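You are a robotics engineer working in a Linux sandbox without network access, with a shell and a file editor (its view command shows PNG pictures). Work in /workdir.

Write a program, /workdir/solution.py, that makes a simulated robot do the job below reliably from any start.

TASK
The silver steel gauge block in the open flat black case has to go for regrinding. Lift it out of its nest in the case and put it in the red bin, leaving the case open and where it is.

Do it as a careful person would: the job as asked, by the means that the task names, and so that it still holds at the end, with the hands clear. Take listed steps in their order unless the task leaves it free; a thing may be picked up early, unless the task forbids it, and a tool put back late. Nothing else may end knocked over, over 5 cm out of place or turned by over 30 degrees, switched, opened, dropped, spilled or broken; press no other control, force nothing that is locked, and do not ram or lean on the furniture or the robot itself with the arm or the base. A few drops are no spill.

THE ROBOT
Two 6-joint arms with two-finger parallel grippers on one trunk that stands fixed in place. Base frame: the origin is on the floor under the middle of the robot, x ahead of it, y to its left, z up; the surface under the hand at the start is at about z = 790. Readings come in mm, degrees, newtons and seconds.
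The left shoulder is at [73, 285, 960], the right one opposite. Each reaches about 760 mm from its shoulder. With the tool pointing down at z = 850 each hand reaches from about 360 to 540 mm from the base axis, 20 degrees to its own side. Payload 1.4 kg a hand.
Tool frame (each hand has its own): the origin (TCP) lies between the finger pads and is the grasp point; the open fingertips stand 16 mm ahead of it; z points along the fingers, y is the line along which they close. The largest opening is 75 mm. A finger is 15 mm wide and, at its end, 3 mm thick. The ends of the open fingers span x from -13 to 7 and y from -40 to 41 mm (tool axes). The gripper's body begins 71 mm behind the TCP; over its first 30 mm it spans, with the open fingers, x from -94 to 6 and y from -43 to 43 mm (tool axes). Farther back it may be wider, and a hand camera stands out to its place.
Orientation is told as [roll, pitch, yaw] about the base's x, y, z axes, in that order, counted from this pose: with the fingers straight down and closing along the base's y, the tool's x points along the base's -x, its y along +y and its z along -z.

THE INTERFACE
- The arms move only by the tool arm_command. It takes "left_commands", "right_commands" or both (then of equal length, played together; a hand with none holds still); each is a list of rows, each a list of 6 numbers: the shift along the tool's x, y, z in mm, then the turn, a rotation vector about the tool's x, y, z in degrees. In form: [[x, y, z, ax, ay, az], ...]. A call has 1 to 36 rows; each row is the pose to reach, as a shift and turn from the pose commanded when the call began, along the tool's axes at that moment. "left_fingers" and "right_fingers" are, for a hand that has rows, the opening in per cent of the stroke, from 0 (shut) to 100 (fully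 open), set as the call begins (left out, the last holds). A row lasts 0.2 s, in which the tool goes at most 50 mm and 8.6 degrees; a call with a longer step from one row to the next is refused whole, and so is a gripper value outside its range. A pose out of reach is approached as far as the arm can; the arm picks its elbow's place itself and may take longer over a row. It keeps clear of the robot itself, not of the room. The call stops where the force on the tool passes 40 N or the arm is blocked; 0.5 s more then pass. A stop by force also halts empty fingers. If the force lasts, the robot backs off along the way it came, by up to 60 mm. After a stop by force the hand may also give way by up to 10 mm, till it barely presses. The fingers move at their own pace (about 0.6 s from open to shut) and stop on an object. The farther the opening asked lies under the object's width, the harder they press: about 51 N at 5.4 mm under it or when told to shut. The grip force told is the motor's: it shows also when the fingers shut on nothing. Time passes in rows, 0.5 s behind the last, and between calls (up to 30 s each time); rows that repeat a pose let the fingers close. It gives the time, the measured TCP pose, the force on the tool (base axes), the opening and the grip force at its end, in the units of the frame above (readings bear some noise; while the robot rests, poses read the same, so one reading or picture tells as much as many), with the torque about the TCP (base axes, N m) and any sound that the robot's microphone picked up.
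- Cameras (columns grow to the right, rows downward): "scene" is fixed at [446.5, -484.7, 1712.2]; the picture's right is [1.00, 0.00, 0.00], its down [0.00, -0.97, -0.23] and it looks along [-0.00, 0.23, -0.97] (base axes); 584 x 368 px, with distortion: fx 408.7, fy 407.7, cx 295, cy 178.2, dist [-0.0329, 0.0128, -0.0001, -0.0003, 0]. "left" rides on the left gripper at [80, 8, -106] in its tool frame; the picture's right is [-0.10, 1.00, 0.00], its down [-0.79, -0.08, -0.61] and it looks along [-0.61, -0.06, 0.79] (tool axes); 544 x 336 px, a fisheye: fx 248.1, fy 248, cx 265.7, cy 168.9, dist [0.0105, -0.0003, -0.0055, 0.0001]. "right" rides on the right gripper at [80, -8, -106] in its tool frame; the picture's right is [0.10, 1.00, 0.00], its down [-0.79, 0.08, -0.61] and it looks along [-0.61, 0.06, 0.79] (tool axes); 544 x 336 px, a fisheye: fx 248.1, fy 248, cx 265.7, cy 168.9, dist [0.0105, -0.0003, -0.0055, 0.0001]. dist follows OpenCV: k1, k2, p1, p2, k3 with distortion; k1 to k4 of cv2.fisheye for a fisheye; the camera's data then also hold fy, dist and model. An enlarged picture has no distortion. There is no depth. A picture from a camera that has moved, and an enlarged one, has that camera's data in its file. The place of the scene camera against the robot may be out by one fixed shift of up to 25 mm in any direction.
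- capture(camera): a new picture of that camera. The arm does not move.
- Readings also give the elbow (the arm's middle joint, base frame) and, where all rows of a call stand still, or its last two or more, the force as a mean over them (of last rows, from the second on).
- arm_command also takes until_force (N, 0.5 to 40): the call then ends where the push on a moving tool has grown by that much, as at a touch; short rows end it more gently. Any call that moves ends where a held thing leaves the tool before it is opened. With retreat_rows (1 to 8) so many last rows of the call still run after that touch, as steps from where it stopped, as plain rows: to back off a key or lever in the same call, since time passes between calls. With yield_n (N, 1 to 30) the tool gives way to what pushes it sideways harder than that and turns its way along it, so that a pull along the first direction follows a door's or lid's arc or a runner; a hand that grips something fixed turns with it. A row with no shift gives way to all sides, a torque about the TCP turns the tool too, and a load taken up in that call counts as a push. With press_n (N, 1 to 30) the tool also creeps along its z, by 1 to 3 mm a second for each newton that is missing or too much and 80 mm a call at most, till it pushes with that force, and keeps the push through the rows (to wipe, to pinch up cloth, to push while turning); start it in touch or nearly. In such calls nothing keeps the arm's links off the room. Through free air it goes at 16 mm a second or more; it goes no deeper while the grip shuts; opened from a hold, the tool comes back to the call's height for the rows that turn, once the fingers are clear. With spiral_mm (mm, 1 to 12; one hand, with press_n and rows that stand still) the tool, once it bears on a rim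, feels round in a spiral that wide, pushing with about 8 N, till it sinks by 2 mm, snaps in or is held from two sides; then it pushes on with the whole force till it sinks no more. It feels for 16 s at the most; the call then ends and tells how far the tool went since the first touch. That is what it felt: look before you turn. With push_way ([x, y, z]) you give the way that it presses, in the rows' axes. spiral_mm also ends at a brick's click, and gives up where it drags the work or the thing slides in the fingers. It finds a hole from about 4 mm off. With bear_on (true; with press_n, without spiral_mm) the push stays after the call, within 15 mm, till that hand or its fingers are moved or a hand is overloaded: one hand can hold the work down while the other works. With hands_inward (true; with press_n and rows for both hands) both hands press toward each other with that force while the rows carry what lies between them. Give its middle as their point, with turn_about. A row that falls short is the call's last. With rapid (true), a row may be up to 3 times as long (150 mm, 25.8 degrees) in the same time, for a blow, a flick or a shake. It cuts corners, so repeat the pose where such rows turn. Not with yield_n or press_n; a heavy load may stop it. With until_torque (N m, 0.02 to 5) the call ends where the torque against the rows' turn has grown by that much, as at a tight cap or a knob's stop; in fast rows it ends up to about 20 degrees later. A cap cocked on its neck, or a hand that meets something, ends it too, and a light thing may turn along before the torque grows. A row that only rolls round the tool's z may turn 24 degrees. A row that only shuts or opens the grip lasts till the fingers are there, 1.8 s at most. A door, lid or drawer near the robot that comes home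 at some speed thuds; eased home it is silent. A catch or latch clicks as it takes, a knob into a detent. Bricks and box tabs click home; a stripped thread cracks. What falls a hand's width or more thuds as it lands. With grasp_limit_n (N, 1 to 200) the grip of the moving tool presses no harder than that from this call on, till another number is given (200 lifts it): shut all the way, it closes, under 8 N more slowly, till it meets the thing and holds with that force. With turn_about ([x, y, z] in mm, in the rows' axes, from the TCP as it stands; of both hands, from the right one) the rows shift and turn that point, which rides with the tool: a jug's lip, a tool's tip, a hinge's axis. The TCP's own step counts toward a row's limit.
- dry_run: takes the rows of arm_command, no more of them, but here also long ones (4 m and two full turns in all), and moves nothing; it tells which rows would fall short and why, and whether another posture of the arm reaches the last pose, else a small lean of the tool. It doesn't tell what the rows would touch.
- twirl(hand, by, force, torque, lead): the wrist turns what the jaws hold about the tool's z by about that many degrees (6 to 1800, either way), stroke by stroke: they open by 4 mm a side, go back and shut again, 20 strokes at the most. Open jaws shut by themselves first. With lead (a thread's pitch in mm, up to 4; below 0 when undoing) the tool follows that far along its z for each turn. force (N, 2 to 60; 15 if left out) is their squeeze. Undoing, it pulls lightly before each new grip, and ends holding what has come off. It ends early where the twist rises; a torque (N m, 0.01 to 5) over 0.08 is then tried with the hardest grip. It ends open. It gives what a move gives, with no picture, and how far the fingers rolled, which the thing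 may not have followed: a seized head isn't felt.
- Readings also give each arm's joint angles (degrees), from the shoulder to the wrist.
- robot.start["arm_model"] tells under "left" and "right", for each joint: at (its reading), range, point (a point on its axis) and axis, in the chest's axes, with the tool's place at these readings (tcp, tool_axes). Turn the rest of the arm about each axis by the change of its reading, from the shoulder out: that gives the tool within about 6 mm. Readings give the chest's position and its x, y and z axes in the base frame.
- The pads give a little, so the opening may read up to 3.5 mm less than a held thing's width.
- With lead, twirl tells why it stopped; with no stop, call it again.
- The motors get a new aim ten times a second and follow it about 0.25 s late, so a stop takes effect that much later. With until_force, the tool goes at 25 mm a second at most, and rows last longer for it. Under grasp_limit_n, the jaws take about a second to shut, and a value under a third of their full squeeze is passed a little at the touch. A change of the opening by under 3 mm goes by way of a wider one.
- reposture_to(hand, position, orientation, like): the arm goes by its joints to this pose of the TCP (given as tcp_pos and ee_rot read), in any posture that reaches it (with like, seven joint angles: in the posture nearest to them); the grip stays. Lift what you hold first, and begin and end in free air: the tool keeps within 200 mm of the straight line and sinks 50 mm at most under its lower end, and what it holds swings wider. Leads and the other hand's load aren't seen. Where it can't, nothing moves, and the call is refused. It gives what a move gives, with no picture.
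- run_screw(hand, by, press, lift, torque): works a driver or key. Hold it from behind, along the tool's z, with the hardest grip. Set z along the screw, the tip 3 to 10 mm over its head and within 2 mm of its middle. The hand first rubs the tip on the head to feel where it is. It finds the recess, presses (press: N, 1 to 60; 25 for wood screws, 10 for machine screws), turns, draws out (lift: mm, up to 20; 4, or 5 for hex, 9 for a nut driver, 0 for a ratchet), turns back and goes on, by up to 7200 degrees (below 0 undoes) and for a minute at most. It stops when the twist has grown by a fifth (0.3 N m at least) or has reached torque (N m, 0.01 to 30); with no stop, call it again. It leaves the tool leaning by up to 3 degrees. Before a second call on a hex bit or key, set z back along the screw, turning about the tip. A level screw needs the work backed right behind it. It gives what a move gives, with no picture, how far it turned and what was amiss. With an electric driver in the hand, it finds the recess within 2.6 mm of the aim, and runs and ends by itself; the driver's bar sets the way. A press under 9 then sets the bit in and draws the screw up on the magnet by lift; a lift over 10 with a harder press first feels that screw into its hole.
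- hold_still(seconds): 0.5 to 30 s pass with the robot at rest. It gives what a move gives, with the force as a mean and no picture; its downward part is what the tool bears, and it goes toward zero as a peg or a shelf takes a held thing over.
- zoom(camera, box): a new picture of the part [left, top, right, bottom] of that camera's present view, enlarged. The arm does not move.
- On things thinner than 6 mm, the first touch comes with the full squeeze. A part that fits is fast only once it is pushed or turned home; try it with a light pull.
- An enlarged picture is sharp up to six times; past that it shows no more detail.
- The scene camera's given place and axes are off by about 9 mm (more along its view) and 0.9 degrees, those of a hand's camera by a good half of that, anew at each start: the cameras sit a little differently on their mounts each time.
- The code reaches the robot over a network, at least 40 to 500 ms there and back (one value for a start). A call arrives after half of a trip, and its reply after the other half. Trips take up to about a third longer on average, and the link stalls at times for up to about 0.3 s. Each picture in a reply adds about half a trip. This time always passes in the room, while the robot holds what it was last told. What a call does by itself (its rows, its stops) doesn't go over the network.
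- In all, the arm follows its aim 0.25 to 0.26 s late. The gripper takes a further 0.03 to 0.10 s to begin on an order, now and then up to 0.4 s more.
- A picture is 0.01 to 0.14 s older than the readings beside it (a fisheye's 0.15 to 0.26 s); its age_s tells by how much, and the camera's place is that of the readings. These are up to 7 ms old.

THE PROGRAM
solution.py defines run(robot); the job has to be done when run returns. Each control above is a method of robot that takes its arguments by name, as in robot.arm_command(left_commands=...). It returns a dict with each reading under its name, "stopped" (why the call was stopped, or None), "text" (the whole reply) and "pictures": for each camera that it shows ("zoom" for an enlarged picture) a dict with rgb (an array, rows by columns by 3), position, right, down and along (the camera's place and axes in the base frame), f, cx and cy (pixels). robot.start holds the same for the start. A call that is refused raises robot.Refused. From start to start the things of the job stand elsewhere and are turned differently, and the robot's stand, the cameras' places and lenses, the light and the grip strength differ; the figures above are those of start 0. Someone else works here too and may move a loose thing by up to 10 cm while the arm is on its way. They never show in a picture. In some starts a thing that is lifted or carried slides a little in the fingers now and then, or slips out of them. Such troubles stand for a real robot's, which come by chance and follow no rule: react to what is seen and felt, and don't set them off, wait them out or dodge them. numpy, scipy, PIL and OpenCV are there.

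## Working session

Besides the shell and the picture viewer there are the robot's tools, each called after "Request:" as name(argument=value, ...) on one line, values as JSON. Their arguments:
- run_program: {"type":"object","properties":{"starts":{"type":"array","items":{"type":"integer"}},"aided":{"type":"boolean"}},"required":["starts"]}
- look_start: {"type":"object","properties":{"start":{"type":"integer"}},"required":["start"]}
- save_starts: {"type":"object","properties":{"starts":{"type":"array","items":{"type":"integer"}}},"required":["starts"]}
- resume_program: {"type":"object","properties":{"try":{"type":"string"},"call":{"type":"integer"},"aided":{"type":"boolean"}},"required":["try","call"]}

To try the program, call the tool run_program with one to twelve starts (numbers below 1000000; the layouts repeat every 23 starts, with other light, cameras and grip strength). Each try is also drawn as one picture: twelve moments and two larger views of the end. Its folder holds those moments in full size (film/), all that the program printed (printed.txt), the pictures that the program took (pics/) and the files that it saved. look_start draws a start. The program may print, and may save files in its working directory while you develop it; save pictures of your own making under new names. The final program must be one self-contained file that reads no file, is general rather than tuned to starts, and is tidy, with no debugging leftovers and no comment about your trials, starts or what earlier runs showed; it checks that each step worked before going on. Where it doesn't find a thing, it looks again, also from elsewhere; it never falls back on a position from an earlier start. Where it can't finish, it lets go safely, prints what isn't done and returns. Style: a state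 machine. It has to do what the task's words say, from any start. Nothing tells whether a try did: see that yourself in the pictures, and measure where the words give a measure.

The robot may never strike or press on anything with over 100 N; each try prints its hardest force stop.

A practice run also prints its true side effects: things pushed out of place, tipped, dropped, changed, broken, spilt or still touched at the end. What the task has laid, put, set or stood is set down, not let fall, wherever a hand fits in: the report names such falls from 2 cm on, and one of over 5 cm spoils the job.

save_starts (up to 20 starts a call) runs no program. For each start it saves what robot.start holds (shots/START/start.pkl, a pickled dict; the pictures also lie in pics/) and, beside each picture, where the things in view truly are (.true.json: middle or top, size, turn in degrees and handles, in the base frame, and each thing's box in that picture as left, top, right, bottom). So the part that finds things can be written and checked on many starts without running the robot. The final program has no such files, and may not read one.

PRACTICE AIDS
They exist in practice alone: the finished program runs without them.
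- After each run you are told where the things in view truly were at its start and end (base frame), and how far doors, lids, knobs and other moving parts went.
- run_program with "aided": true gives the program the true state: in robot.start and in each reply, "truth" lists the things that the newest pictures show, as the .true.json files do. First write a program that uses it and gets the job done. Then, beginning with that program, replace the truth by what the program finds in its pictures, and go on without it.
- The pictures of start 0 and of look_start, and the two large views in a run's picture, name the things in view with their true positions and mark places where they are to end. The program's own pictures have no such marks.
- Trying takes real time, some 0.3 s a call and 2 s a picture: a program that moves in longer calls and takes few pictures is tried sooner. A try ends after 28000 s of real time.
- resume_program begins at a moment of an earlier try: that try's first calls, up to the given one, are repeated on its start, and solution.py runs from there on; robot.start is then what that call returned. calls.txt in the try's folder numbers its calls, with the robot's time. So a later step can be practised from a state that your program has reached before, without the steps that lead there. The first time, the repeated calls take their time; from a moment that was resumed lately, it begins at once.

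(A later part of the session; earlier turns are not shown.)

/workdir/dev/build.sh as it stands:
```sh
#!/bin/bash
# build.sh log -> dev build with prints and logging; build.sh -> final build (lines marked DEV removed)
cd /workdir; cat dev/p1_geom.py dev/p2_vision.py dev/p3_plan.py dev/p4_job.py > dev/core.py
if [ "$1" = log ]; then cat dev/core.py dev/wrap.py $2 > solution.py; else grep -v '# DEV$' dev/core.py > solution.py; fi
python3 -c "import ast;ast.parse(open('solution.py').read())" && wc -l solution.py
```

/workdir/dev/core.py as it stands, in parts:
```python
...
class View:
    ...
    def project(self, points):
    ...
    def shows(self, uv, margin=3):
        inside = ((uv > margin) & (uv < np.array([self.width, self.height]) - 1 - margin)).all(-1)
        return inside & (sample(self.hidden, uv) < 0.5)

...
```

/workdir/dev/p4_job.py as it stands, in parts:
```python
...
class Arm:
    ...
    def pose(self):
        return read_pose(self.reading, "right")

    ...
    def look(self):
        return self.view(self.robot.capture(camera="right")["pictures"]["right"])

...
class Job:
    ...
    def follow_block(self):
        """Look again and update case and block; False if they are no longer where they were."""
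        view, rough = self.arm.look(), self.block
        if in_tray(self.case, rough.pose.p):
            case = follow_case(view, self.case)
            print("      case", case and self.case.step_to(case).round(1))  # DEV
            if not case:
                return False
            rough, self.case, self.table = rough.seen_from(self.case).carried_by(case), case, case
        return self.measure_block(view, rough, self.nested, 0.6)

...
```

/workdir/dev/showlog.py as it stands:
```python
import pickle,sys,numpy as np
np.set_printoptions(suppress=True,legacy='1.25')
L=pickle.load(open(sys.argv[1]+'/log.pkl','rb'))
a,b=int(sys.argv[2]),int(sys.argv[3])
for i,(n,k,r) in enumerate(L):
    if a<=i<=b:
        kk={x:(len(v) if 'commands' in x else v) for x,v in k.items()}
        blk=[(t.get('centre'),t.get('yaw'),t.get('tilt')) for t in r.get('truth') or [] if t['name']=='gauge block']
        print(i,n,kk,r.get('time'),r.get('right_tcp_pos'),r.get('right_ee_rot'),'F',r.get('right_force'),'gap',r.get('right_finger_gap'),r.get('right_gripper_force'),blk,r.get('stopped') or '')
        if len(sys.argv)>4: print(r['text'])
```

Request:
run_program(starts=[11,12,23], aided=true)

```text
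start 11: the program ran to its end; ended at 106 s after 83 calls; force stops 0; side effects: none; picture: runs/017_start11/film.png
truly, at the start (base frame, mm): gauge block middle [600.0, -118.0, 798.0], turned -90.0 degrees; rework bin top [507.0, -313.0, 794.0], turned 132.0 degrees; rework bin middle [507.0, -313.0, 852.0], turned 132.0 degrees; gauge case middle [600.0, -80.0, 796.0], turned -90.0 degrees; gauge case lid middle [662.0, -80.0, 846.0], turned to 110.0 degrees (shut 0.0, open 110.0)
truly, at the end (base frame, mm): gauge block middle [600.0, -118.0, 798.0], turned -90.0 degrees; rework bin top [507.0, -313.0, 794.0], turned 132.0 degrees; rework bin middle [507.0, -313.0, 852.0], turned 132.0 degrees; gauge case middle [600.0, -80.0, 796.0], turned -90.0 degrees
truly, parts that move: gauge case lid turns from 0 (shut) to 110 (open) degrees: 110 at the start, 110 to 110 on the way, 110 at the end; bit case lid turns from 0 (shut) to 110 (open) degrees: -0 at the start, -0 to -0 on the way, -0 at the end
 805. ]), 1.0, 82, array([ 0.1,  0.4,  0.9,  0.1, -0.2,  0. ]))
  46.7 s  approach
      grasp 11 6.9 34 [ 603. -113.  813.   33.   -9.   14.]
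      case [ 0.4 -2.4 -1.1 -0.3  0.5  0.3]
      block (30.0, 20.0, 9.0) True None
  54.0 s  view_block
      sight [ 608. -113.  790.] bin [ 525.3 -314.3  787.9] case [607.7 -75.3 790.8]
      block (30.0, 20.0, 9.0) True (array([ 608. , -112.7,  804.7]), 1.0, 82, array([ 0.3,  0.4,  0.9,  0.1, -0.2,  0.1]))
  56.0 s  approach
      grasp 11 7.0 34 [ 604. -113.  813.   33.   -9.   14.]
      case [ 0.3 -2.5 -1.1 -0.3 -0.   0.3]
      block (30.0, 20.0, 9.0) True None
  62.9 s  view_block
      sight [ 609. -113.  790.] bin [ 525.5 -314.6  788.1] case [607.7 -75.6 791.3]
      block (30.0, 20.0, 9.0) True (array([ 607.8, -113. ,  805.2]), 1.0, 82, array([-0.2,  0.7,  0.9,  0.1, -0.2,  0.1]))
  64.9 s  approach
      grasp 11 6.9 34 [ 603. -113.  813.   33.   -9.   14.]
      case [ 0.6 -2.6 -1.2 -0.2  0.2  0.4]
      block (30.0, 20.0, 9.0) True None
  72.4 s  view_block
      sight [ 608. -113.  790.] bin [ 525.4 -314.7  788. ] case [608.  -75.6 790.8]
      block (30.0, 20.0, 9.0) True (array([ 608. , -113. ,  804.7]), 1.0, 82, array([-0.7,  0. ,  0.9,  0.1, -0.2, -0. ]))
  74.4 s  approach
      grasp 11 7.0 34 [ 604. -113.  813.   33.   -9.   14.]
      case [-0.2 -2.3 -0.7 -0.3  0.3  0.3]
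      block (30.0, 20.0, 9.0) True None
  81.9 s  view_block
      sight [ 609. -113.  790.] bin [ 525.1 -314.2  787.9] case [607.6 -75.3 791.1]
      block (30.0, 20.0, 9.0) True (array([ 607.5, -112.7,  804.9]), 1.0, 82, array([-0.4,  0.4,  0.8,  0.1, -0.2,  0.1]))
  83.9 s  approach
      grasp 11 7.0 34 [ 603. -113.  813.   33.   -9.   14.]
      case [ 0.5 -2.5 -1.2 -0.4  0.3  0.2]
      block (30.0, 20.0, 9.0) True None
  90.8 s  view_block
      sight [ 608. -113.  790.] bin [ 525.7 -314.3  788.1] case [608.  -75.3 791.4]
      block (30.0, 20.0, 9.0) True (array([ 608.1, -112.6,  805.3]), 1.0, 82, array([-0.3,  0.2,  0.8,  0.1, -0.2,  0.1]))
  92.8 s  approach
      grasp 10 7.0 34 [ 604. -113.  813.   33.   -9.   14.]
      case [ 0.1 -2.6 -1.4 -0.4  0.5  0.4]
      block (30.0, 20.0, 9.0) True None
  99.8 s  view_block
      sight [ 609. -113.  790.] bin [ 525.5 -314.4  788.1] case [608.  -75.5 791.3]
      block (30.0, 20.0, 9.0) True (array([ 608. , -112.7,  805.2]), 1.0, 82, array([-0.1,  1. ,  0.9,  0.1, -0.2,  0.1]))
 101.8 s  put_back
 101.8 s  rest
 106.2 s  report
not done: no progress at the step 'approach'

start 12: the program ran to its end; ended at 163 s after 102 calls; force stops 0; side effects: none; picture: runs/017_start12/film.png
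truly, at the start (base frame, mm): gauge block middle [550.0, -118.0, 798.0], turned -90.0 degrees; rework bin top [567.0, -323.0, 794.0], turned 136.0 degrees; rework bin middle [567.0, -323.0, 852.0], turned 136.0 degrees; gauge case middle [550.0, -80.0, 796.0], turned -90.0 degrees; gauge case lid middle [612.0, -80.0, 846.0], turned to 110.0 degrees (shut 0.0, open 110.0); bit case middle [647.0, -79.0, 813.0], turned -86.0 degrees; bit case lid middle [651.0, -79.0, 805.0], turned to -0.0 degrees (shut 0.0, open 110.0); fuse pack middle [687.0, -72.0, 799.0], turned -88.0 degrees
truly, at the end (base frame, mm): gauge block middle [550.0, -118.0, 798.0], turned -90.0 degrees; rework bin top [567.0, -323.0, 794.0], turned 136.0 degrees; rework bin middle [567.0, -323.0, 852.0], turned 136.0 degrees; gauge case middle [550.0, -80.0, 796.0], turned -90.0 degrees; gauge case lid middle [612.0, -80.0, 846.0], turned to 110.0 degrees (shut 0.0, open 110.0)
truly, parts that move: gauge case lid turns from 0 (shut) to 110 (open) degrees: 110 at the start, 110 to 110 on the way, 110 at the end; bit case lid turns from 0 (shut) to 110 (open) degrees: -0 at the start, -0 to -0 on the way, -0 at the end
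 788.7]), 1.0, 82, array([ 0.2,  1. ,  0.9,  0.1, -0.2,  0.2]))
  91.1 s  approach
      grasp 11 6.9 34 [ 531. -125.  797.   23.   -9.   19.]
      case [ 3.9 -2.1 -0.3  0.   0.2  1.5]
      block (30.0, 20.0, 9.0) True None
  99.8 s  view_block
      sight [ 532. -125.  775.] bin [ 550.9 -333.9  774.8] case [533.7 -87.6 774.6]
      block (30.0, 20.0, 9.0) True (array([ 534.5, -124.9,  788.7]), 1.0, 82, array([-0.5,  0.3,  0.7,  0.1, -0.1,  0.2]))
 102.1 s  approach
      grasp 11 6.9 34 [ 532. -125.  797.   22.   -9.   18.]
      case [ 3.7 -2.4 -0.8  0.2 -0.1  1.4]
      block (30.0, 20.0, 9.0) True None
 110.5 s  view_block
      sight [ 533. -125.  775.] bin [ 550.6 -335.7  773.9] case [533.4 -89.9 772.8]
      block (30.0, 20.0, 9.0) True (array([ 534.2, -127.1,  787. ]), 1.0, 82, array([ 0.1,  0.9,  0.7,  0.1, -0.1,  0. ]))
 112.8 s  approach
      grasp 10 7.0 34 [ 531. -127.  796.   23.   -9.   18.]
      case [ 3.1 -0.6  0.8  0.1  0.6  1.1]
      block (30.0, 20.0, 9.0) True None
 121.3 s  view_block
      sight [ 533. -127.  775.] bin [ 550.6 -334.1  774.2] case [533.3 -87.6 774.3]
      block (30.0, 20.0, 9.0) True (array([ 534.2, -125. ,  788.4]), 1.0, 82, array([-0.1,  0. ,  0.8,  0.1, -0.2,  0.1]))
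 123.7 s  approach
      grasp 11 6.9 34 [ 531. -125.  797.   23.   -9.   19.]
      case [ 3.4 -2.5 -0.2  0.   0.3  1.4]
      block (30.0, 20.0, 9.0) True None
 132.8 s  view_block
      sight [ 533. -125.  775.] bin [ 550.4 -334.4  774.4] case [532.9 -88.  774.7]
      block (30.0, 20.0, 9.0) True (array([ 533.7, -125.4,  788.8]), 1.0, 82, array([-0.4,  0.6,  0.7,  0.1, -0.1,  0.2]))
 135.2 s  approach
      grasp 11 6.9 34 [ 531. -125.  798.   22.   -9.   18.]
      case [ 4.3 -1.6  0.1  0.4  0.2  1.5]
      block (30.0, 20.0, 9.0) True None
 144.3 s  view_block
      sight [ 532. -126.  776.] bin [ 550.7 -333.5  774.1] case [531.6 -87.5 773.1]
      block (30.0, 20.0, 9.0) True (array([ 532.8, -124.6,  787.1]), 1.0, 82, array([-0.6,  0.8,  0.7,  0.1, -0.1, -0.1]))
 146.6 s  approach
      grasp 10 7.1 34 [ 530. -125.  796.   23.   -9.   18.]
      case [ 5.2 -2.7  1.   0.1  0.1  0.9]
      block (30.0, 20.0, 9.0) True None
 155.5 s  view_block
      sight [ 531. -125.  775.] bin [ 550.1 -333.9  774.1] case [532.5 -87.3 774.1]
      block (30.0, 20.0, 9.0) True (array([ 533.6, -125.1,  788. ]), 1.0, 82, array([-0.3,  0.5,  0.6,  0.1, -0.1,  0. ]))
 157.8 s  put_back
 157.8 s  rest
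 162.2 s  report
not done: no progress at the step 'approach'

start 23: the program ran to its end; ended at 149 s after 85 calls; force stops 0; side effects: none; picture: runs/017_start23/film.png
truly, at the start (base frame, mm): gauge block middle [550.0, -118.0, 798.0], turned -90.0 degrees; rework bin top [483.0, -463.0, 794.0], turned 24.0 degrees; rework bin middle [483.0, -463.0, 852.0], turned 24.0 degrees; gauge case middle [550.0, -80.0, 796.0], turned -90.0 degrees
truly, at the end (base frame, mm): gauge block middle [550.0, -118.0, 798.0], turned -90.0 degrees; rework bin top [483.0, -463.0, 794.0], turned 24.0 degrees; rework bin middle [483.0, -463.0, 852.0], turned 24.0 degrees; gauge case middle [550.0, -80.0, 796.0], turned -90.0 degrees; gauge case lid middle [612.0, -80.0, 846.0], turned to 110.0 degrees (shut 0.0, open 110.0)
truly, parts that move: gauge case lid turns from 0 (shut) to 110 (open) degrees: 110 at the start, 110 to 110 on the way, 110 at the end; bit case lid turns from 0 (shut) to 110 (open) degrees: -0 at the start, -0 to -0 on the way, -0 at the end
. -112.  793.] bin None case [562.4 -75.2 791. ]
      block (30.0, 20.0, 9.0) True (array([ 561.1, -112.1,  805.1]), 1.0, 82, array([ 0. ,  1. ,  0.8,  0.1, -0.2, -0.2]))
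  68.8 s  approach
      grasp 10 7.1 34 [ 557. -112.  813.   33.  -12.   16.]
      case [-0.6  2.3  2.4  0.2 -0.3 -0.5]
      block (30.0, 20.0, 9.0) True None
  78.1 s  view_block
      sight [ 562. -112.  794.] bin None case [562.1 -75.4 791.4]
      block (30.0, 20.0, 9.0) True (array([ 560.9, -112.4,  805.1]), 1.0, 82, array([-0.2,  0.7,  0.3,  0.1,  0.1, -0.1]))
  80.9 s  approach
      grasp 10 7.1 34 [ 556. -112.  813.   34.  -12.   16.]
      case [ 0.2  2.5  1.8  0.6 -0.1 -0.2]
      block (30.0, 20.0, 9.0) True None
  90.3 s  view_block
      sight [ 562. -112.  793.] bin None case [562.5 -75.5 791.2]
      block (30.0, 20.0, 9.0) True (array([ 561.3, -112.3,  805.2]), 1.0, 82, array([ 0.2,  1. ,  0.8,  0.1, -0.1, -0.2]))
  93.0 s  approach
      grasp 10 7.2 34 [ 557. -112.  813.   33.  -12.   16.]
      case [-0.3  2.9  2.1  0.3 -0.4 -0.6]
      block (30.0, 20.0, 9.0) True None
 102.2 s  view_block
      sight [ 562. -112.  793.] bin None case [562.6 -75.4 791.2]
      block (30.0, 20.0, 9.0) True (array([ 561.4, -112.4,  805.3]), 1.0, 82, array([-0.1,  0.8,  0.7,  0.1, -0.1,  0.1]))
 104.9 s  approach
      grasp 10 7.1 34 [ 557. -112.  813.   33.  -12.   16.]
      case [ 0.   2.5  1.9  0.4 -0.7 -0.4]
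      block (30.0, 20.0, 9.0) True None
 114.4 s  view_block
      sight [ 562. -112.  793.] bin None case [562.7 -75.5 791.5]
      block (30.0, 20.0, 9.0) True (array([ 561.3, -112.5,  805.6]), 1.0, 82, array([-0.3,  0.8,  0.7,  0.1, -0.1,  0.2]))
 117.1 s  approach
      grasp 10 7.0 34 [ 557. -113.  814.   33.  -12.   16.]
      case [-0.5  2.7  1.6  0.4 -0.6 -0.2]
      block (30.0, 20.0, 9.0) True None
 127.6 s  view_block
      sight [ 562. -113.  793.] bin None case [562.5 -75.2 791.3]
      block (30.0, 20.0, 9.0) True (array([ 561.2, -112.3,  805.2]), 1.0, 82, array([-0.2,  0.2,  0.5,  0.1, -0. ,  0. ]))
 130.3 s  approach
      grasp 10 7.0 34 [ 557. -112.  813.   33.  -12.   16.]
      case [-0.1  2.1  2.   0.6 -0.  -0. ]
      block (30.0, 20.0, 9.0) True None
 140.0 s  view_block
      sight [ 562. -112.  793.] bin None case [562.  -75.4 791. ]
      block (30.0, 20.0, 9.0) True (array([ 560.6, -112.4,  805.1]), 1.0, 82, array([-0.7,  0.8,  0.8,  0.1, -0.1,  0. ]))
 142.6 s  put_back
 142.6 s  rest
 147.9 s  report
not done: no progress at the step 'approach'
```

```bash
cd /workdir && head -22 runs/017_start11/printed.txt; ls runs/017_start11/pics | head -30; cat dev/mont.py
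```

```text
   0.0 s  clear_left_arm
   0.0 s  survey
      survey [ 484. -295.  790.] [array([645., -70., 790.])]
   0.0 s  calibrate
      fingers (1.0, 114, array([ 6.5, -2.4, -1.2, -0.2, -0.1,  0.1]))
   4.1 s  view_bin
      bin [ 509.8 -313.2  791.9] [ -2.7   0.7 133.8] True
   6.1 s  view_case
      case (array([607.7, -72.2, 791.2]), array([ 0. , -2.4,  2.7]))
   9.3 s  view_block
      sight [608. -72. 791.] bin [ 526.  -312.4  789.3] case [608.4 -72.9 791.7]
      block (30.0, 20.0, 9.0) True (array([ 608.6, -109.4,  805.4]), 1.0, 82, array([-0.3,  0.8,  0.8,  0.1, -0.2, -0.1]))
  10.7 s  approach
      grasp 10 7.4 35 [ 604. -110.  813.   33.   -9.   14.]
      case [ 1.  -7.4 -1.7 -0.3  0.3 -0.2]
      block (30.0, 20.0, 9.0) True None
  18.2 s  view_block
      sight [ 609. -109.  790.] bin [ 525.  -314.7  788.2] case [607.8 -75.7 790.7]
      block (30.0, 20.0, 9.0) True (array([ 607.9, -113.1,  804.6]), 1.0, 82, array([ 0.2,  0.3,  0.9,  0.1, -0.2,  0.1]))
  20.2 s  approach
      grasp 11 6.9 34 [ 604. -113.  813.   33.   -9.   14.]
      case [ 0.1 -2.6 -0.7 -0.2  0.5  0.6]
000_left.json
000_left.png
000_right.json
000_right.png
000_scene.json
000_scene.png
001_scene.json
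001_scene.png
004_right.json
004_right.png
007_right.json
007_right.png
009_right.json
009_right.png
011_right.json
011_right.png
012_zoom.json
012_zoom.png
017_right.json
017_right.png
020_right.json
020_right.png
021_zoom.json
021_zoom.png
025_right.json
025_right.png
029_right.json
029_right.png
030_zoom.json
030_zoom.png
import sys
from PIL import Image
cols=int(sys.argv[1]); w=int(sys.argv[2]); fs=sys.argv[3:]
ims=[Image.open(f).convert('RGB') for f in fs]; ims=[i.resize((w,round(i.height*w/i.width))) for i in ims]
rows=[ims[i:i+cols] for i in range(0,len(ims),cols)]
W=Image.new('RGB',(w*cols,sum(max(i.height for i in r) for r in rows))); y=0
for r in rows:
    for k,i in enumerate(r): W.paste(i,(k*w,y))
    y+=max(i.height for i in r)
W.save('/tmp/a.png')
```

```bash
cd /workdir && P=runs/017_start11/pics; python3 dev/mont.py 3 440 $P/004_right.png $P/007_right.png $P/009_right.png $P/011_right.png $P/017_right.png $P/012_zoom.png
```

```text
(no output)
```

View /tmp/a.png

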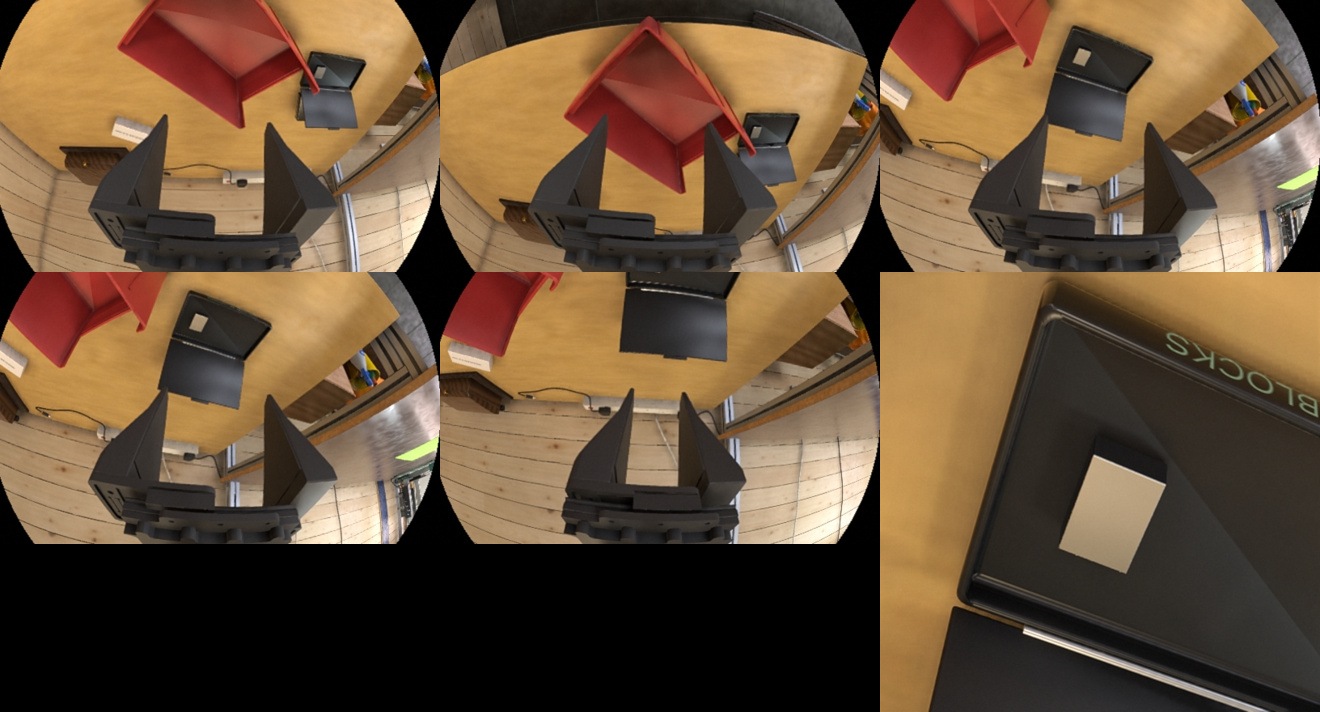

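```bash
cd /workdir && python3 - <<'E'
p='dev/p4_job.py'; s=open(p).read()
s=s.replace('''        """Look again and update case and block; False if they are no longer where they were."""
        view, rough = self.arm.look(), self.block
''','''        """Look again and update case and block, if in sight; False if they are no longer where they were."""
        view, rough = self.arm.look(), self.block
        if not view.shows(view.project(rough.pose.p[None]), 25)[0]:
            return True
''')
open(p,'w').write(s)
E
dev/build.sh log
```

```text
1228 solution.py
```

Request:
run_program(starts=[11,12,23], aided=true)

```text
start 11: the program ran to its end; ended at 86 s after 75 calls; force stops 0; side effects: none; picture: runs/018_start11/film.png
truly, at the start (base frame, mm): gauge block middle [600.0, -118.0, 798.0], turned -90.0 degrees; rework bin top [507.0, -313.0, 794.0], turned 132.0 degrees; rework bin middle [507.0, -313.0, 852.0], turned 132.0 degrees; gauge case middle [600.0, -80.0, 796.0], turned -90.0 degrees; gauge case lid middle [662.0, -80.0, 846.0], turned to 110.0 degrees (shut 0.0, open 110.0)
truly, at the end (base frame, mm): gauge block middle [502.0, -320.0, 798.0], turned -52.0 degrees; rework bin top [507.0, -313.0, 794.0], turned 132.0 degrees; rework bin middle [507.0, -313.0, 852.0], turned 132.0 degrees; gauge case middle [601.0, -80.0, 796.0], turned -90.0 degrees
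truly, parts that move: gauge case lid turns from 0 (shut) to 110 (open) degrees: 110 at the start, 110 to 110 on the way, 110 at the end; bit case lid turns from 0 (shut) to 110 (open) degrees: -0 at the start, -0 to -0 on the way, -0 at the end
True (array([608.2, -28. , 806.4]), 0.79, 65, array([-1. , -0.8,  0.1,  0. , -0. , -0.5]))
      scene bin [ 0.2 -0.3 -0.3 -0.  -0.1  0. ]
      case [-1.  -0.8  0.1  0.1 -0.2 -0.1]
      block (30.0, 20.0, 9.0) True (array([607. , -29. , 806.9]), 0.98, 80, array([-0.3, -0.2,  0.4,  0.1, -0.2, -0. ]))
      case [-1.7  0.1 -0.1  0.  -0.2 -0. ]
      block (30.0, 20.0, 9.0) True (array([604.2, -29.4, 807.1]), 0.96, 79, array([-1. , -0.4,  0.3,  0.1, -0.1,  0.1]))
  38.1 s  grip
      near [-8.3  1.2 -5.2]
      TRUTH gauge block ([603.0, -32.0, 798.0], -76.0, 0)
      TRUTH gauge block ([604.0, -32.0, 798.0], -76.0, 0)
      TRUTH gauge case ([601.0, -79.0, 796.0], -90.0, 0)
      TRUTH gauge case ([601.0, -80.0, 796.0], -90.0, 0)
      at [-2.5 -1.  -0.7 -0.4  0.6 -0. ] [-1.1, -0.5, 1.2]
      TRUTH gauge block ([604.0, -33.0, 799.0], -76.0, 0)
      gap 18.8 20.0
  46.9 s  lift
      TRUTH gauge block ([602.0, -34.0, 821.0], -76.0, 1)
      risen [ 2.8 -0.6  0.6  0.  -0.2 -0.2]
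  51.2 s  enter_bin
      release 9 22.5 [ 515. -325.  819.   -4.   -6.  -47.]
      bin [-5.1  5.   3.  -0.5 -0.2  0.1] off [ 6.3  1.4 16.2 -0.1 -2.3 -0.5]
      bin [-2.1  2.  -0.8 -0.4  0.1  0.1] off [ 0.5 -1.9  6.7  0.5 -0.6  0.2]
      bin [-0.7  0.8 -0.6 -0.2  0.1 -0.3] off [ 0.3 -0.2  5.1  0.5 -0.5 -0.1]
      bin [-1.8  1.8  0.5  0.1 -0.1 -0. ] off [ 1.4 -0.9  5.3  0.4 -0.6 -0.1]
  62.6 s  set_down
      TRUTH gauge block ([502.0, -321.0, 808.0], -48.0, 45)
      TRUTH gauge block ([502.0, -321.0, 808.0], -49.0, 46)
      CALL 63 stopped in row 3 (right hand): the force on the tool changed by as much as was asked; the commanded pose now lies on the row's line, as far along as the tool got [] [505.1, -316.0, 821.2] 18.8
      TRUTH gauge block ([502.0, -321.0, 808.0], -48.0, 46)
      CALL 64 stopped in row 3 (right hand): the force on the tool changed by as much as was asked; the commanded pose now lies on the row's line, as far along as the tool got [] [504.9, -316.8, 821.6] 18.8
      at [-0.1  1.6 -0.4  0.6  0.2  0. ] [-1.1, -0.5, -0.1]
      TRUTH gauge block ([502.0, -320.0, 798.0], -52.0, 0)
  72.3 s  verify
      sight [ 505. -319.  789.] bin [ 511.6 -316.3  790.1] case None
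      block (30.0, 20.0, 9.0) False (array([ 508. , -322.7,  802.4]), 1.0, 82, array([ 1.5,  0.8, -0.6,  0.9,  0.7, -9.5]))
  77.1 s  check_case
      case [ 3.   4.2 -0.8  0.  -0.4  0.4]
  81.8 s  rest
  85.6 s  report
done: the gauge block lies in the red bin, and the case is open in its place

start 12: the program ran to its end; ended at 115 s after 78 calls; force stops 0; side effects: none; picture: runs/018_start12/film.png
truly, at the start (base frame, mm): gauge block middle [550.0, -118.0, 798.0], turned -90.0 degrees; rework bin top [567.0, -323.0, 794.0], turned 136.0 degrees; rework bin middle [567.0, -323.0, 852.0], turned 136.0 degrees; gauge case middle [550.0, -80.0, 796.0], turned -90.0 degrees; gauge case lid middle [612.0, -80.0, 846.0], turned to 110.0 degrees (shut 0.0, open 110.0); bit case middle [647.0, -79.0, 813.0], turned -86.0 degrees; bit case lid middle [651.0, -79.0, 805.0], turned to -0.0 degrees (shut 0.0, open 110.0); fuse pack middle [687.0, -72.0, 799.0], turned -88.0 degrees
truly, at the end (base frame, mm): gauge block middle [604.0, -275.0, 798.0], turned -45.0 degrees; rework bin top [567.0, -323.0, 794.0], turned 136.0 degrees; rework bin middle [567.0, -323.0, 852.0], turned 136.0 degrees; gauge case middle [550.0, -80.0, 796.0], turned -90.0 degrees; gauge case lid middle [612.0, -80.0, 846.0], turned to 110.0 degrees (shut 0.0, open 110.0)
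truly, parts that move: gauge case lid turns from 0 (shut) to 110 (open) degrees: 110 at the start, 110 to 110 on the way, 110 at the end; bit case lid turns from 0 (shut) to 110 (open) degrees: -0 at the start, -0 to -0 on the way, -0 at the end
 23.   -9.   18.]
      scene bin None
      case [ 7.9 -1.7  0.2  0.2  0.9  0.2]
      block (30.0, 20.0, 9.0) True (array([ 541.9, -129.4,  787.8]), 0.98, 80, array([-0.5, -0.4,  0.8,  0. , -0.2, -0. ]))
      scene bin [-0.   0.2 -0.5  0.  -0.  -0.1]
      case [ 3.6 -0.2  0.5  0.  -0.1  0.1]
      block (30.0, 20.0, 9.0) True (array([ 545.1, -129.6,  788.5]), 1.0, 82, array([-0.4, -0.1,  0.3,  0. , -0.2,  0. ]))
      case [ 4.1  0.6  0.2 -0.3 -0.4 -0.3]
      block (30.0, 20.0, 9.0) True (array([ 548.6, -129.3,  788.5]), 1.0, 82, array([-0.3, -0.4, -0.5,  0.1,  0.2,  0.4]))
  60.8 s  grip
      near [-1.3  1.7 -8.3]
      case [ 0.4  0.  -0.2  0.1 -0.1  0. ]
      block (30.0, 20.0, 9.0) True (array([ 549.1, -129.2,  788.1]), 1.0, 82, array([ 0. ,  0.1, -0.1,  0.1,  0.1, -0.1]))
      near [ 0.3  0.5 -7.9]
      at [-1.2 -0.1 -0.8 -0.   0.1 -0.2] [-2.1, -0.5, 3.4]
      gap 18.9 20.0
  72.9 s  lift
      TRUTH gauge block ([552.0, -117.0, 823.0], -90.0, 0)
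      risen [ 0.9  1.   2.6  0.1 -0.5  0.2]
  77.2 s  enter_bin
      release 8 17.9 [ 597. -289.  794.   16.   21.  -42.]
      bin [ 8.2 12.5  3.   1.6 -0.8 -0.1] off [ 2.7  1.7 15.3 -0.1 -1.  -0.2]
      bin [ 2.1 -0.6  0.   0.4  0.1  0. ] off [-0.9 -0.1  5.6 -0.6 -0.2  0. ]
      bin [ 2.4 -2.7  1.8  0.   0.2 -0.5] off [-1.2  2.1  4.5 -0.6 -0.1  0. ]
      TRUTH gauge block ([607.0, -273.0, 820.0], -45.0, 3)
      bin None off [-2.5  1.8  2.5 -0.6  0.3 -0.2]
  91.0 s  set_down
      TRUTH gauge block ([604.0, -274.0, 801.0], -44.0, 2)
      CALL 66 stopped in row 5 (right hand): the force on the tool changed by as much as was asked; the commanded pose now lies on the row's line, as far along as the tool got [] [610.3, -281.3, 807.1] 18.9
      TRUTH gauge block ([604.0, -274.0, 801.0], -44.0, 1)
      CALL 67 stopped in row 2 (right hand): the force on the tool changed by as much as was asked; the commanded pose now lies on the row's line, as far along as the tool got [] [610.1, -281.3, 807.0] 18.9
      at [-0.5  0.1 -6.3  0.2  0.2  0.1] [5.7, -0.9, 0.9]
      TRUTH gauge block ([604.0, -275.0, 798.0], -45.0, 0)
  98.8 s  verify
      sight [ 608. -279.  778.] bin [ 558.7 -325.9  782.3] case None
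      block (30.0, 20.0, 9.0) False (array([ 595.4, -277.1,  793.7]), 1.0, 82, array([-0.4, -0.1,  1.8, -0.5, -0.1,  4.4]))
 104.1 s  check_case
      case [-16.8   2.8  -0.1  -0.    0.8   0.6]
 110.4 s  rest
 114.2 s  report
done: the gauge block lies in the red bin, and the case is open in its place

start 23: the program ran to its end; ended at 145 s after 91 calls; force stops 0; side effects: none; picture: runs/018_start23/film.png
truly, at the start (base frame, mm): gauge block middle [550.0, -118.0, 798.0], turned -90.0 degrees; rework bin top [483.0, -463.0, 794.0], turned 24.0 degrees; rework bin middle [483.0, -463.0, 852.0], turned 24.0 degrees; gauge case middle [550.0, -80.0, 796.0], turned -90.0 degrees
truly, at the end (base frame, mm): gauge block middle [478.0, -450.0, 798.0], turned -159.0 degrees; rework bin top [483.0, -463.0, 794.0], turned 24.0 degrees; rework bin middle [483.0, -463.0, 852.0], turned 24.0 degrees; gauge case middle [553.0, -72.0, 796.0], turned -90.0 degrees; gauge case lid middle [615.0, -72.0, 846.0], turned to 110.0 degrees (shut 0.0, open 110.0)
truly, parts that move: gauge case lid turns from 0 (shut) to 110 (open) degrees: 110 at the start, 110 to 110 on the way, 110 at the end; bit case lid turns from 0 (shut) to 110 (open) degrees: -0 at the start, -0 to -0 on the way, -0 at the end
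2.8 s  lift
      TRUTH gauge block ([566.0, -69.0, 823.0], -97.0, 0)
      risen [ 2.8  0.3  4.3  0.1 -0.5 -0. ]
  77.8 s  enter_bin
      release 9 22.2 [ 477. -466.  822.   -5.    1.   44.]
      bin [-0.5  7.3  0.1  0.4  0.  -0.1] off [ 4.4 -1.2 17.  -1.2 -1.8  0.4]
      bin [ 0.3 -0.4 -1.1  0.3  0.3  0.4] off [-0.7 -0.4  5.4 -0.3 -0.5  0.4]
      bin [-1.   0.9 -1.2  0.2  0.1  0.4] off [ 0.7  1.4  4.3 -0.3 -0.7  0.1]
      bin [ 0.5  0.2 -0.4 -0.  -0.   0.2] off [ 1.4  1.4  3.7  0.  -0.6 -0.2]
  91.3 s  set_down
      TRUTH gauge block ([478.0, -446.0, 823.0], -156.0, 48)
      CALL 62 stopped in row 3 (right hand): the force on the tool changed by as much as was asked; the commanded pose now lies on the row's line, as far along as the tool got [] [476.5, -455.6, 835.1] 18.7
      TRUTH gauge block ([479.0, -447.0, 828.0], -156.0, 48)
      CALL 63 stopped in row 2 (right hand): the force on the tool changed by as much as was asked; the commanded pose now lies on the row's line, as far along as the tool got [] [477.9, -456.4, 839.1] 18.7
      at [ -1.1  -2.1 -18.9   0.3   1.4   0. ] [-5.7, 2.4, -0.7]
  97.4 s  view_bin
      bin [ 487.9 -474.5  790.3] [-4.7  0.9 24.7] True
 101.3 s  enter_bin
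      release 9 22.6 [ 482. -459.  822.   -4.    1.   44.]
      bin [-4.9  1.4  0.4  1.3  0.1 -0.3] off [ 5.6 -1.5 13.9 -0.9 -1.2  0.8]
      bin [-0.3 -1.7 -1.5  0.4  0.2  0.3] off [ 0.1 -0.7  1.3 -0.3  0.3 -0.2]
      bin [-0.6 -0.4 -0.9  0.3  0.2  0.6] off [-1.5 -0.7  0.8 -0.1  0.4  0. ]
      bin [ 0.5  0.2 -0.4 -0.1 -0.   0.1] off [-1.1  0.3  0.5 -0.3  0.3 -0.1]
 114.0 s  set_down
      TRUTH gauge block ([478.0, -451.0, 809.0], -155.0, 49)
      CALL 76 stopped in row 5 (right hand): the force on the tool changed by as much as was asked; the commanded pose now lies on the row's line, as far along as the tool got [] [477.2, -460.9, 819.9] 18.7
      TRUTH gauge block ([478.0, -451.0, 808.0], -155.0, 49)
      TRUTH gauge block ([478.0, -451.0, 809.0], -155.0, 49)
      at [-0.4  0.1  0.7  0.1  0.3  0.1] [-1.4, 0.7, 1.4]
      TRUTH gauge block ([478.0, -450.0, 798.0], -159.0, 0)
 127.7 s  verify
      sight [ 476. -461.  787.] bin [ 481.3 -475.   793.5] case None
      block (30.0, 20.0, 9.0) False (array([ 481.5, -461.2,  803.7]), 1.0, 82, array([ 0.8, -1.3, -2.2, -1.3, -1.2,  2.7]))
 133.0 s  check_case
      case [ 9.7  7.2 -2.2 -0.2 -1.1  0.7]
 139.9 s  rest
 144.2 s  report
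done: the gauge block lies in the red bin, and the case is open in its place
```

```bash
cd /workdir && sed -n 1,200p runs/018_start23/printed.txt | cut -c1-200 | head -90
```

```text
   0.0 s  clear_left_arm
   0.0 s  survey
      survey None [array([ 600., -115.,  790.])]
   0.0 s  survey
      survey [ 471. -491.  790.] [array([ 600., -115.,  790.])]
   3.6 s  calibrate
      fingers (1.0, 114, array([ 1.4, -4.2,  1.9,  0. , -0.1, -0. ]))
   9.5 s  view_bin
      bin [ 482.6 -480.9  790.6] [-3.7  1.2 24.5] True
  13.6 s  view_case
      case (array([558.9, -73.5, 792.2]), array([-0.1, -0.8,  1.3]))
  18.6 s  view_block
      sight [559. -74. 792.] bin None case [561.2 -72.4 792.1]
      block (30.0, 20.0, 9.0) True (array([ 560.1, -109.5,  806.3]), 1.0, 82, array([ 0.1, -0.1,  0.9,  0.1, -0.2, -0.2]))
  20.9 s  approach
      grasp 10 7.1 34 [ 556. -109.  814.   32.  -11.   17.]
      scene bin [-2.5  3.7  5.6 -0.2 -0.1  0.1]
      case [-1.9 -1.7  1.2  0.4  0.5 -0.5]
      block (30.0, 20.0, 9.0) True (array([ 556.9, -111.4,  808.3]), 1.0, 82, array([-1.1, -0.3,  0.9, -0. , -0.3, -0.2]))
      scene bin [-0.1 -0.2 -0.2 -0.   0.   0. ]
      case [-1.7 -0.4  0.3 -0.2  0.3 -0.4]
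      block (30.0, 20.0, 9.0) True (array([ 554.9, -111.9,  808.6]), 1.0, 82, array([-0.1, -0.1, -0. , -0. , -0.3,  0.3]))
      TRUTH gauge block ([567.0, -70.0, 798.0], -97.0, 0)
      case [-2.2  1.  -0.2  0.2 -0.1 -0.1]
      block (30.0, 20.0, 9.0) True (array([ 556.3, -112.3,  808.4]), 0.1, 8, array([ 3.7, -1.4,  0.1, -0. , -0. ,  3.5]))
  41.9 s  view_block
      sight [ 556. -112.  794.] bin None case [561.6 -75.  791.5]
      block (30.0, 20.0, 9.0) True (array([576.8, -63.2, 805.9]), 1.0, 82, array([ 1.6, -0.7,  0.8,  0.1, -0.2,  4.9]))
  44.6 s  approach
      grasp 12 9.0 38 [566. -62. 813.  38. -20.  24.]
      scene bin [ 2.2 -3.4 -5.1  0.1  0.  -0.1]
      scene bin [ 0.1 -0.  -0.1 -0.  -0.  -0. ]
      case [-5.   2.8  3.5  1.   0.6 -1.1]
      block (30.0, 20.0, 9.0) True (array([571.4, -61.3, 809.3]), 0.78, 64, array([-0.7, -0.4, -0.1, -0.1, -0. ,  0.4]))
      case [-2.   0.8  0.4 -0.1 -0.4 -0.1]
      block (30.0, 20.0, 9.0) True (array([568.3, -60.7, 810.3]), 0.91, 75, array([-1. , -0.1,  0.5, -0.1, -0.2, -0.3]))
  61.1 s  grip
      near [-9.7  0.9 -3.1]
      TRUTH gauge block ([567.0, -69.0, 798.0], -97.0, 0)
      TRUTH gauge block ([569.0, -69.0, 798.0], -97.0, 0)
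      TRUTH gauge case ([553.0, -80.0, 796.0], -90.0, 0)
      TRUTH gauge case ([552.0, -80.0, 796.0], -90.0, 0)
      TRUTH gauge block ([569.0, -70.0, 798.0], -97.0, 0)
      at [-2.7 -1.3 -1.4 -0.2  0.6  0.2] [-3.5, -1.8, 3.3]
      TRUTH gauge block ([568.0, -70.0, 798.0], -98.0, 0)
      TRUTH gauge case ([553.0, -72.0, 796.0], -90.0, 0)
      gap 18.7 20.0
  72.8 s  lift
      TRUTH gauge block ([566.0, -69.0, 823.0], -97.0, 0)
      risen [ 2.8  0.3  4.3  0.1 -0.5 -0. ]
  77.8 s  enter_bin
      release 9 22.2 [ 477. -466.  822.   -5.    1.   44.]
      bin [-0.5  7.3  0.1  0.4  0.  -0.1] off [ 4.4 -1.2 17.  -1.2 -1.8  0.4]
      bin [ 0.3 -0.4 -1.1  0.3  0.3  0.4] off [-0.7 -0.4  5.4 -0.3 -0.5  0.4]
      bin [-1.   0.9 -1.2  0.2  0.1  0.4] off [ 0.7  1.4  4.3 -0.3 -0.7  0.1]
      bin [ 0.5  0.2 -0.4 -0.  -0.   0.2] off [ 1.4  1.4  3.7  0.  -0.6 -0.2]
  91.3 s  set_down
      TRUTH gauge block ([478.0, -446.0, 823.0], -156.0, 48)
      CALL 62 stopped in row 3 (right hand): the force on the tool changed by as much as was asked; the commanded pose now lies on the row's line, as far along as the tool got [] [476.5, -455.6, 835.1
      TRUTH gauge block ([479.0, -447.0, 828.0], -156.0, 48)
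      CALL 63 stopped in row 2 (right hand): the force on the tool changed by as much as was asked; the commanded pose now lies on the row's line, as far along as the tool got [] [477.9, -456.4, 839.1
      at [ -1.1  -2.1 -18.9   0.3   1.4   0. ] [-5.7, 2.4, -0.7]
  97.4 s  view_bin
      bin [ 487.9 -474.5  790.3] [-4.7  0.9 24.7] True
 101.3 s  enter_bin
      release 9 22.6 [ 482. -459.  822.   -4.    1.   44.]
      bin [-4.9  1.4  0.4  1.3  0.1 -0.3] off [ 5.6 -1.5 13.9 -0.9 -1.2  0.8]
      bin [-0.3 -1.7 -1.5  0.4  0.2  0.3] off [ 0.1 -0.7  1.3 -0.3  0.3 -0.2]
      bin [-0.6 -0.4 -0.9  0.3  0.2  0.6] off [-1.5 -0.7  0.8 -0.1  0.4  0. ]
      bin [ 0.5  0.2 -0.4 -0.1 -0.   0.1] off [-1.1  0.3  0.5 -0.3  0.3 -0.1]
 114.0 s  set_down
      TRUTH gauge block ([478.0, -451.0, 809.0], -155.0, 49)
      CALL 76 stopped in row 5 (right hand): the force on the tool changed by as much as was asked; the commanded pose now lies on the row's line, as far along as the tool got [] [477.2, -460.9, 819.9
      TRUTH gauge block ([478.0, -451.0, 808.0], -155.0, 49)
      TRUTH gauge block ([478.0, -451.0, 809.0], -155.0, 49)
      at [-0.4  0.1  0.7  0.1  0.3  0.1] [-1.4, 0.7, 1.4]
      TRUTH gauge block ([478.0, -450.0, 798.0], -159.0, 0)
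 127.7 s  verify
      sight [ 476. -461.  787.] bin [ 481.3 -475.   793.5] case None
      block (30.0, 20.0, 9.0) False (array([ 481.5, -461.2,  803.7]), 1.0, 82, array([ 0.8, -1.3, -2.2, -1.3, -1.2,  2.7]))
 133.0 s  check_case
      case [ 9.7  7.2 -2.2 -0.2 -1.1  0.7]
 139.9 s  rest
 144.2 s  report
done: the gauge block lies in the red bin, and the case is open in its place
```

```bash
cd /workdir && sed -n 1,45p runs/018_start12/printed.txt | cut -c1-200; python3 dev/showlog.py runs/018_start23 44 66 | cut -c1-250; python3 dev/showlog.py runs/018_start23 62 62 t | grep -v left_
```

```text
   0.0 s  clear_left_arm
   2.6 s  survey
      survey [ 587. -348.  790.] [array([625., -90., 790.])]
   2.6 s  calibrate
      fingers (0.98, 112, array([ 4.5, -2.4,  3.1, -0.2, -0.1,  0.1]))
   7.7 s  view_bin
   9.8 s  survey
      survey [ 587. -348.  790.] [array([625., -90., 790.])]
  13.8 s  view_bin
  17.7 s  survey
      survey [ 587. -348.  790.] [array([625., -90., 790.])]
  21.9 s  view_bin
  26.0 s  survey
      survey [ 578. -312.  790.] [array([625., -90., 790.])]
  28.2 s  view_bin
  30.4 s  survey
      survey None [array([625., -90., 790.])]
  33.7 s  survey
      survey [ 550. -290.  790.] [array([625., -90., 790.])]
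  38.4 s  view_bin
      bin [ 543.8 -312.8  777.7] [  7.4   2.5 135.9] True
  41.8 s  view_case
      case (array([530.9, -88.9, 772. ]), array([-1.6,  4.6, -0.2]))
  45.0 s  view_block
      sight [531. -89. 772.] bin [ 550.  -334.2  777. ] case [533.1 -90.4 772.4]
      block (30.0, 20.0, 9.0) True (array([ 534. , -127.3,  786.9]), 1.0, 82, array([ 0.3,  0.4,  0.8,  0.1, -0.2,  0. ]))
  47.0 s  approach
      grasp 10 7.1 34 [ 531. -127.  796.   23.   -9.   18.]
      scene bin None
      case [ 7.9 -1.7  0.2  0.2  0.9  0.2]
      block (30.0, 20.0, 9.0) True (array([ 541.9, -129.4,  787.8]), 0.98, 80, array([-0.5, -0.4,  0.8,  0. , -0.2, -0. ]))
      scene bin [-0.   0.2 -0.5  0.  -0.  -0.1]
      case [ 3.6 -0.2  0.5  0.  -0.1  0.1]
      block (30.0, 20.0, 9.0) True (array([ 545.1, -129.6,  788.5]), 1.0, 82, array([-0.4, -0.1,  0.3,  0. , -0.2,  0. ]))
      case [ 4.1  0.6  0.2 -0.3 -0.4 -0.3]
      block (30.0, 20.0, 9.0) True (array([ 548.6, -129.3,  788.5]), 1.0, 82, array([-0.3, -0.4, -0.5,  0.1,  0.2,  0.4]))
  60.8 s  grip
      near [-1.3  1.7 -8.3]
      case [ 0.4  0.  -0.2  0.1 -0.1  0. ]
      block (30.0, 20.0, 9.0) True (array([ 549.1, -129.2,  788.1]), 1.0, 82, array([ 0. ,  0.1, -0.1,  0.1,  0.1, -0.1]))
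      near [ 0.3  0.5 -7.9]
      at [-1.2 -0.1 -0.8 -0.   0.1 -0.2] [-2.1, -0.5, 3.4]
      gap 18.9 20.0
  72.9 s  lift
      TRUTH gauge block ([552.0, -117.0, 823.0], -90.0, 0)
44 zoom {'camera': 'right', 'box': [221, 53, 325, 157]} None None None F None gap None None [([567.0, -70.0, 798.0], -97.0, 0)] 
45 arm_command {'right_commands': 7, 'until_force': 12.0} 64.7 [559.6, -58.9, 819.6] [1.7, -42.4, -8.0] F [0.8, 1.5, 3.3] gap 38.5 0.1 [([567.0, -69.0, 798.0], -97.0, 0)] 
46 arm_command {'right_commands': 3, 'until_force': 12.0} 66.1 [561.3, -57.8, 819.6] [2.0, -43.5, -8.9] F [-1.8, -0.7, 3.4] gap 38.5 0.0 [([569.0, -69.0, 798.0], -97.0, 0)] 
47 arm_command {'right_commands': 3, 'until_force': 12.0} 67.6 [561.5, -58.9, 819.3] [2.1, -43.4, -9.0] F [-2.5, -0.7, 3.3] gap 38.5 0.0 [([569.0, -69.0, 798.0], -97.0, 0)] 
48 arm_command {'right_commands': 3, 'until_force': 12.0} 69.0 [560.4, -58.0, 819.0] [1.6, -42.9, -8.5] F [-3.6, -2.6, 2.6] gap 38.5 0.0 [([569.0, -69.0, 798.0], -97.0, 0)] 
49 arm_command {'right_commands': 3, 'until_force': 12.0} 70.4 [560.4, -58.1, 818.9] [1.6, -42.8, -8.5] F [-3.5, -1.8, 3.3] gap 38.5 0.1 [([569.0, -70.0, 798.0], -97.0, 0)] 
50 capture {'camera': 'right'} None None None F None gap None None [([569.0, -70.0, 798.0], -97.0, 0)] 
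51 arm_command {'right_commands': 4, 'right_fingers': 0.0} 72.8 [560.3, -59.3, 818.8] [1.2, -42.8, -8.4] F [-0.8, -0.6, 3.5] gap 18.7 50.7 [([568.0, -70.0, 798.0], -98.0, 0)] 
52 arm_command {'right_commands': 8} 75.3 [559.1, -59.1, 845.7] [1.4, -42.7, -8.2] F [1.9, 1.1, -2.6] gap 18.7 51.3 [([566.0, -69.0, 823.0], -97.0, 0)] 
53 arm_command {'right_commands': 8} 77.8 [553.6, -58.7, 975.5] [1.2, -42.4, -7.7] F [-0.3, -1.7, -3.1] gap 18.7 51.5 [([561.0, -68.0, 953.0], -97.0, 1)] 
54 arm_command {'right_commands': 21} 84.5 [486.1, -454.0, 981.1] [9.3, -7.3, -64.8] F [-6.0, 4.0, -3.9] gap 18.7 51.5 [([489.0, -446.0, 966.0], -155.0, 37)] 
55 capture {'camera': 'right'} None None None F None gap None None [([489.0, -446.0, 966.0], -155.0, 37)] 
56 arm_command {'right_commands': 5} 87.0 [479.3, -450.5, 929.3] [5.6, -2.8, -64.8] F [-2.6, 1.5, -0.9] gap 18.7 50.9 [([481.0, -443.0, 916.0], -156.0, 41)] 
57 capture {'camera': 'right'} None None None F None gap None None [([481.0, -443.0, 916.0], -156.0, 41)] 
58 arm_command {'right_commands': 4} 89.1 [480.2, -453.1, 886.7] [2.7, 0.4, -64.9] F [-1.2, 1.0, -1.3] gap 18.7 51.0 [([482.0, -444.0, 874.0], -156.0, 44)] 
59 capture {'camera': 'right'} None None None F None gap None None [([482.0, -444.0, 874.0], -156.0, 44)] 
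60 arm_command {'right_commands': 4} 91.3 [478.5, -455.7, 844.5] [-0.3, 3.7, -65.2] F [-1.1, 1.4, 0.5] gap 18.7 50.6 [([480.0, -446.0, 833.0], -156.0, 47)] 
61 capture {'camera': 'right'} None None None F None gap None None [([480.0, -446.0, 833.0], -156.0, 47)] 
62 arm_command {'right_commands': 6, 'until_force': 12.0} 93.3 [476.5, -455.6, 835.1] [-1.3, 4.6, -65.0] F [0.3, 0.0, -2.2] gap 18.7 50.9 [([478.0, -446.0, 823.0], -156.0, 48)] stopped in row 3 (right hand): the force on the tool changed by as much a
63 arm_command {'right_commands': 5, 'until_force': 12.0} 94.5 [477.9, -456.4, 839.1] [-1.2, 4.4, -65.0] F [-5.7, 2.4, -0.7] gap 18.7 50.7 [([479.0, -447.0, 828.0], -156.0, 48)] stopped in row 2 (right hand): the force on the tool changed by as much 
64 capture {'camera': 'right'} None None None F None gap None None [([479.0, -447.0, 828.0], -156.0, 48)] 
65 arm_command {'right_commands': 8} 97.4 [487.2, -452.1, 966.2] [7.9, -5.0, -64.3] F [-2.6, 0.6, -3.1] gap 18.7 51.1 [([488.0, -446.0, 951.0], -155.0, 39)] 
66 arm_command {'right_commands': 15} 101.3 [443.3, -396.1, 987.1] [-1.2, -4.4, -3.0] F [6.2, -1.2, 1.4] gap 18.7 50.9 [([440.0, -394.0, 972.0], -94.0, 38)] 
62 arm_command {'right_commands': 6, 'until_force': 12.0} 93.3 [476.5, -455.6, 835.1] [-1.3, 4.6, -65.0] F [0.3, 0.0, -2.2] gap 18.7 50.9 [([478.0, -446.0, 823.0], -156.0, 48)] stopped in row 3 (right hand): the force on the tool changed by as much as was asked; the commanded pose now lies on the row's line, as far along as the tool got
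time: 93.3
right_tcp_pos: [476.5, -455.6, 835.1]
right_ee_rot: [-1.3, 4.6, -65.0]
right_force: [0.3, 0.0, -2.2]
right_ft_torque: [0.0, -0.02, -0.01]
right_finger_gap: 18.7
right_gripper_force: 50.9
right_joint angles: [-24.9, 58.2, 0.0, 51.9, 74.3, 88.0, 40.0]
right_elbow: [282.2, -402.9, 1099.0]
right joints allow a turn about the tool's z of: [70.0, -160.0]
chest position: [0.0, -0.1, 960.0]
chest axes: [[1.0, 0.0, 0.0], [0.0, 1.0, 0.0], [0.0, 0.0, 1.0]]
stopped in row 3 (right hand): the force on the tool changed by as much as was asked; the commanded pose now lies on the row's line, as far along as the tool got
```

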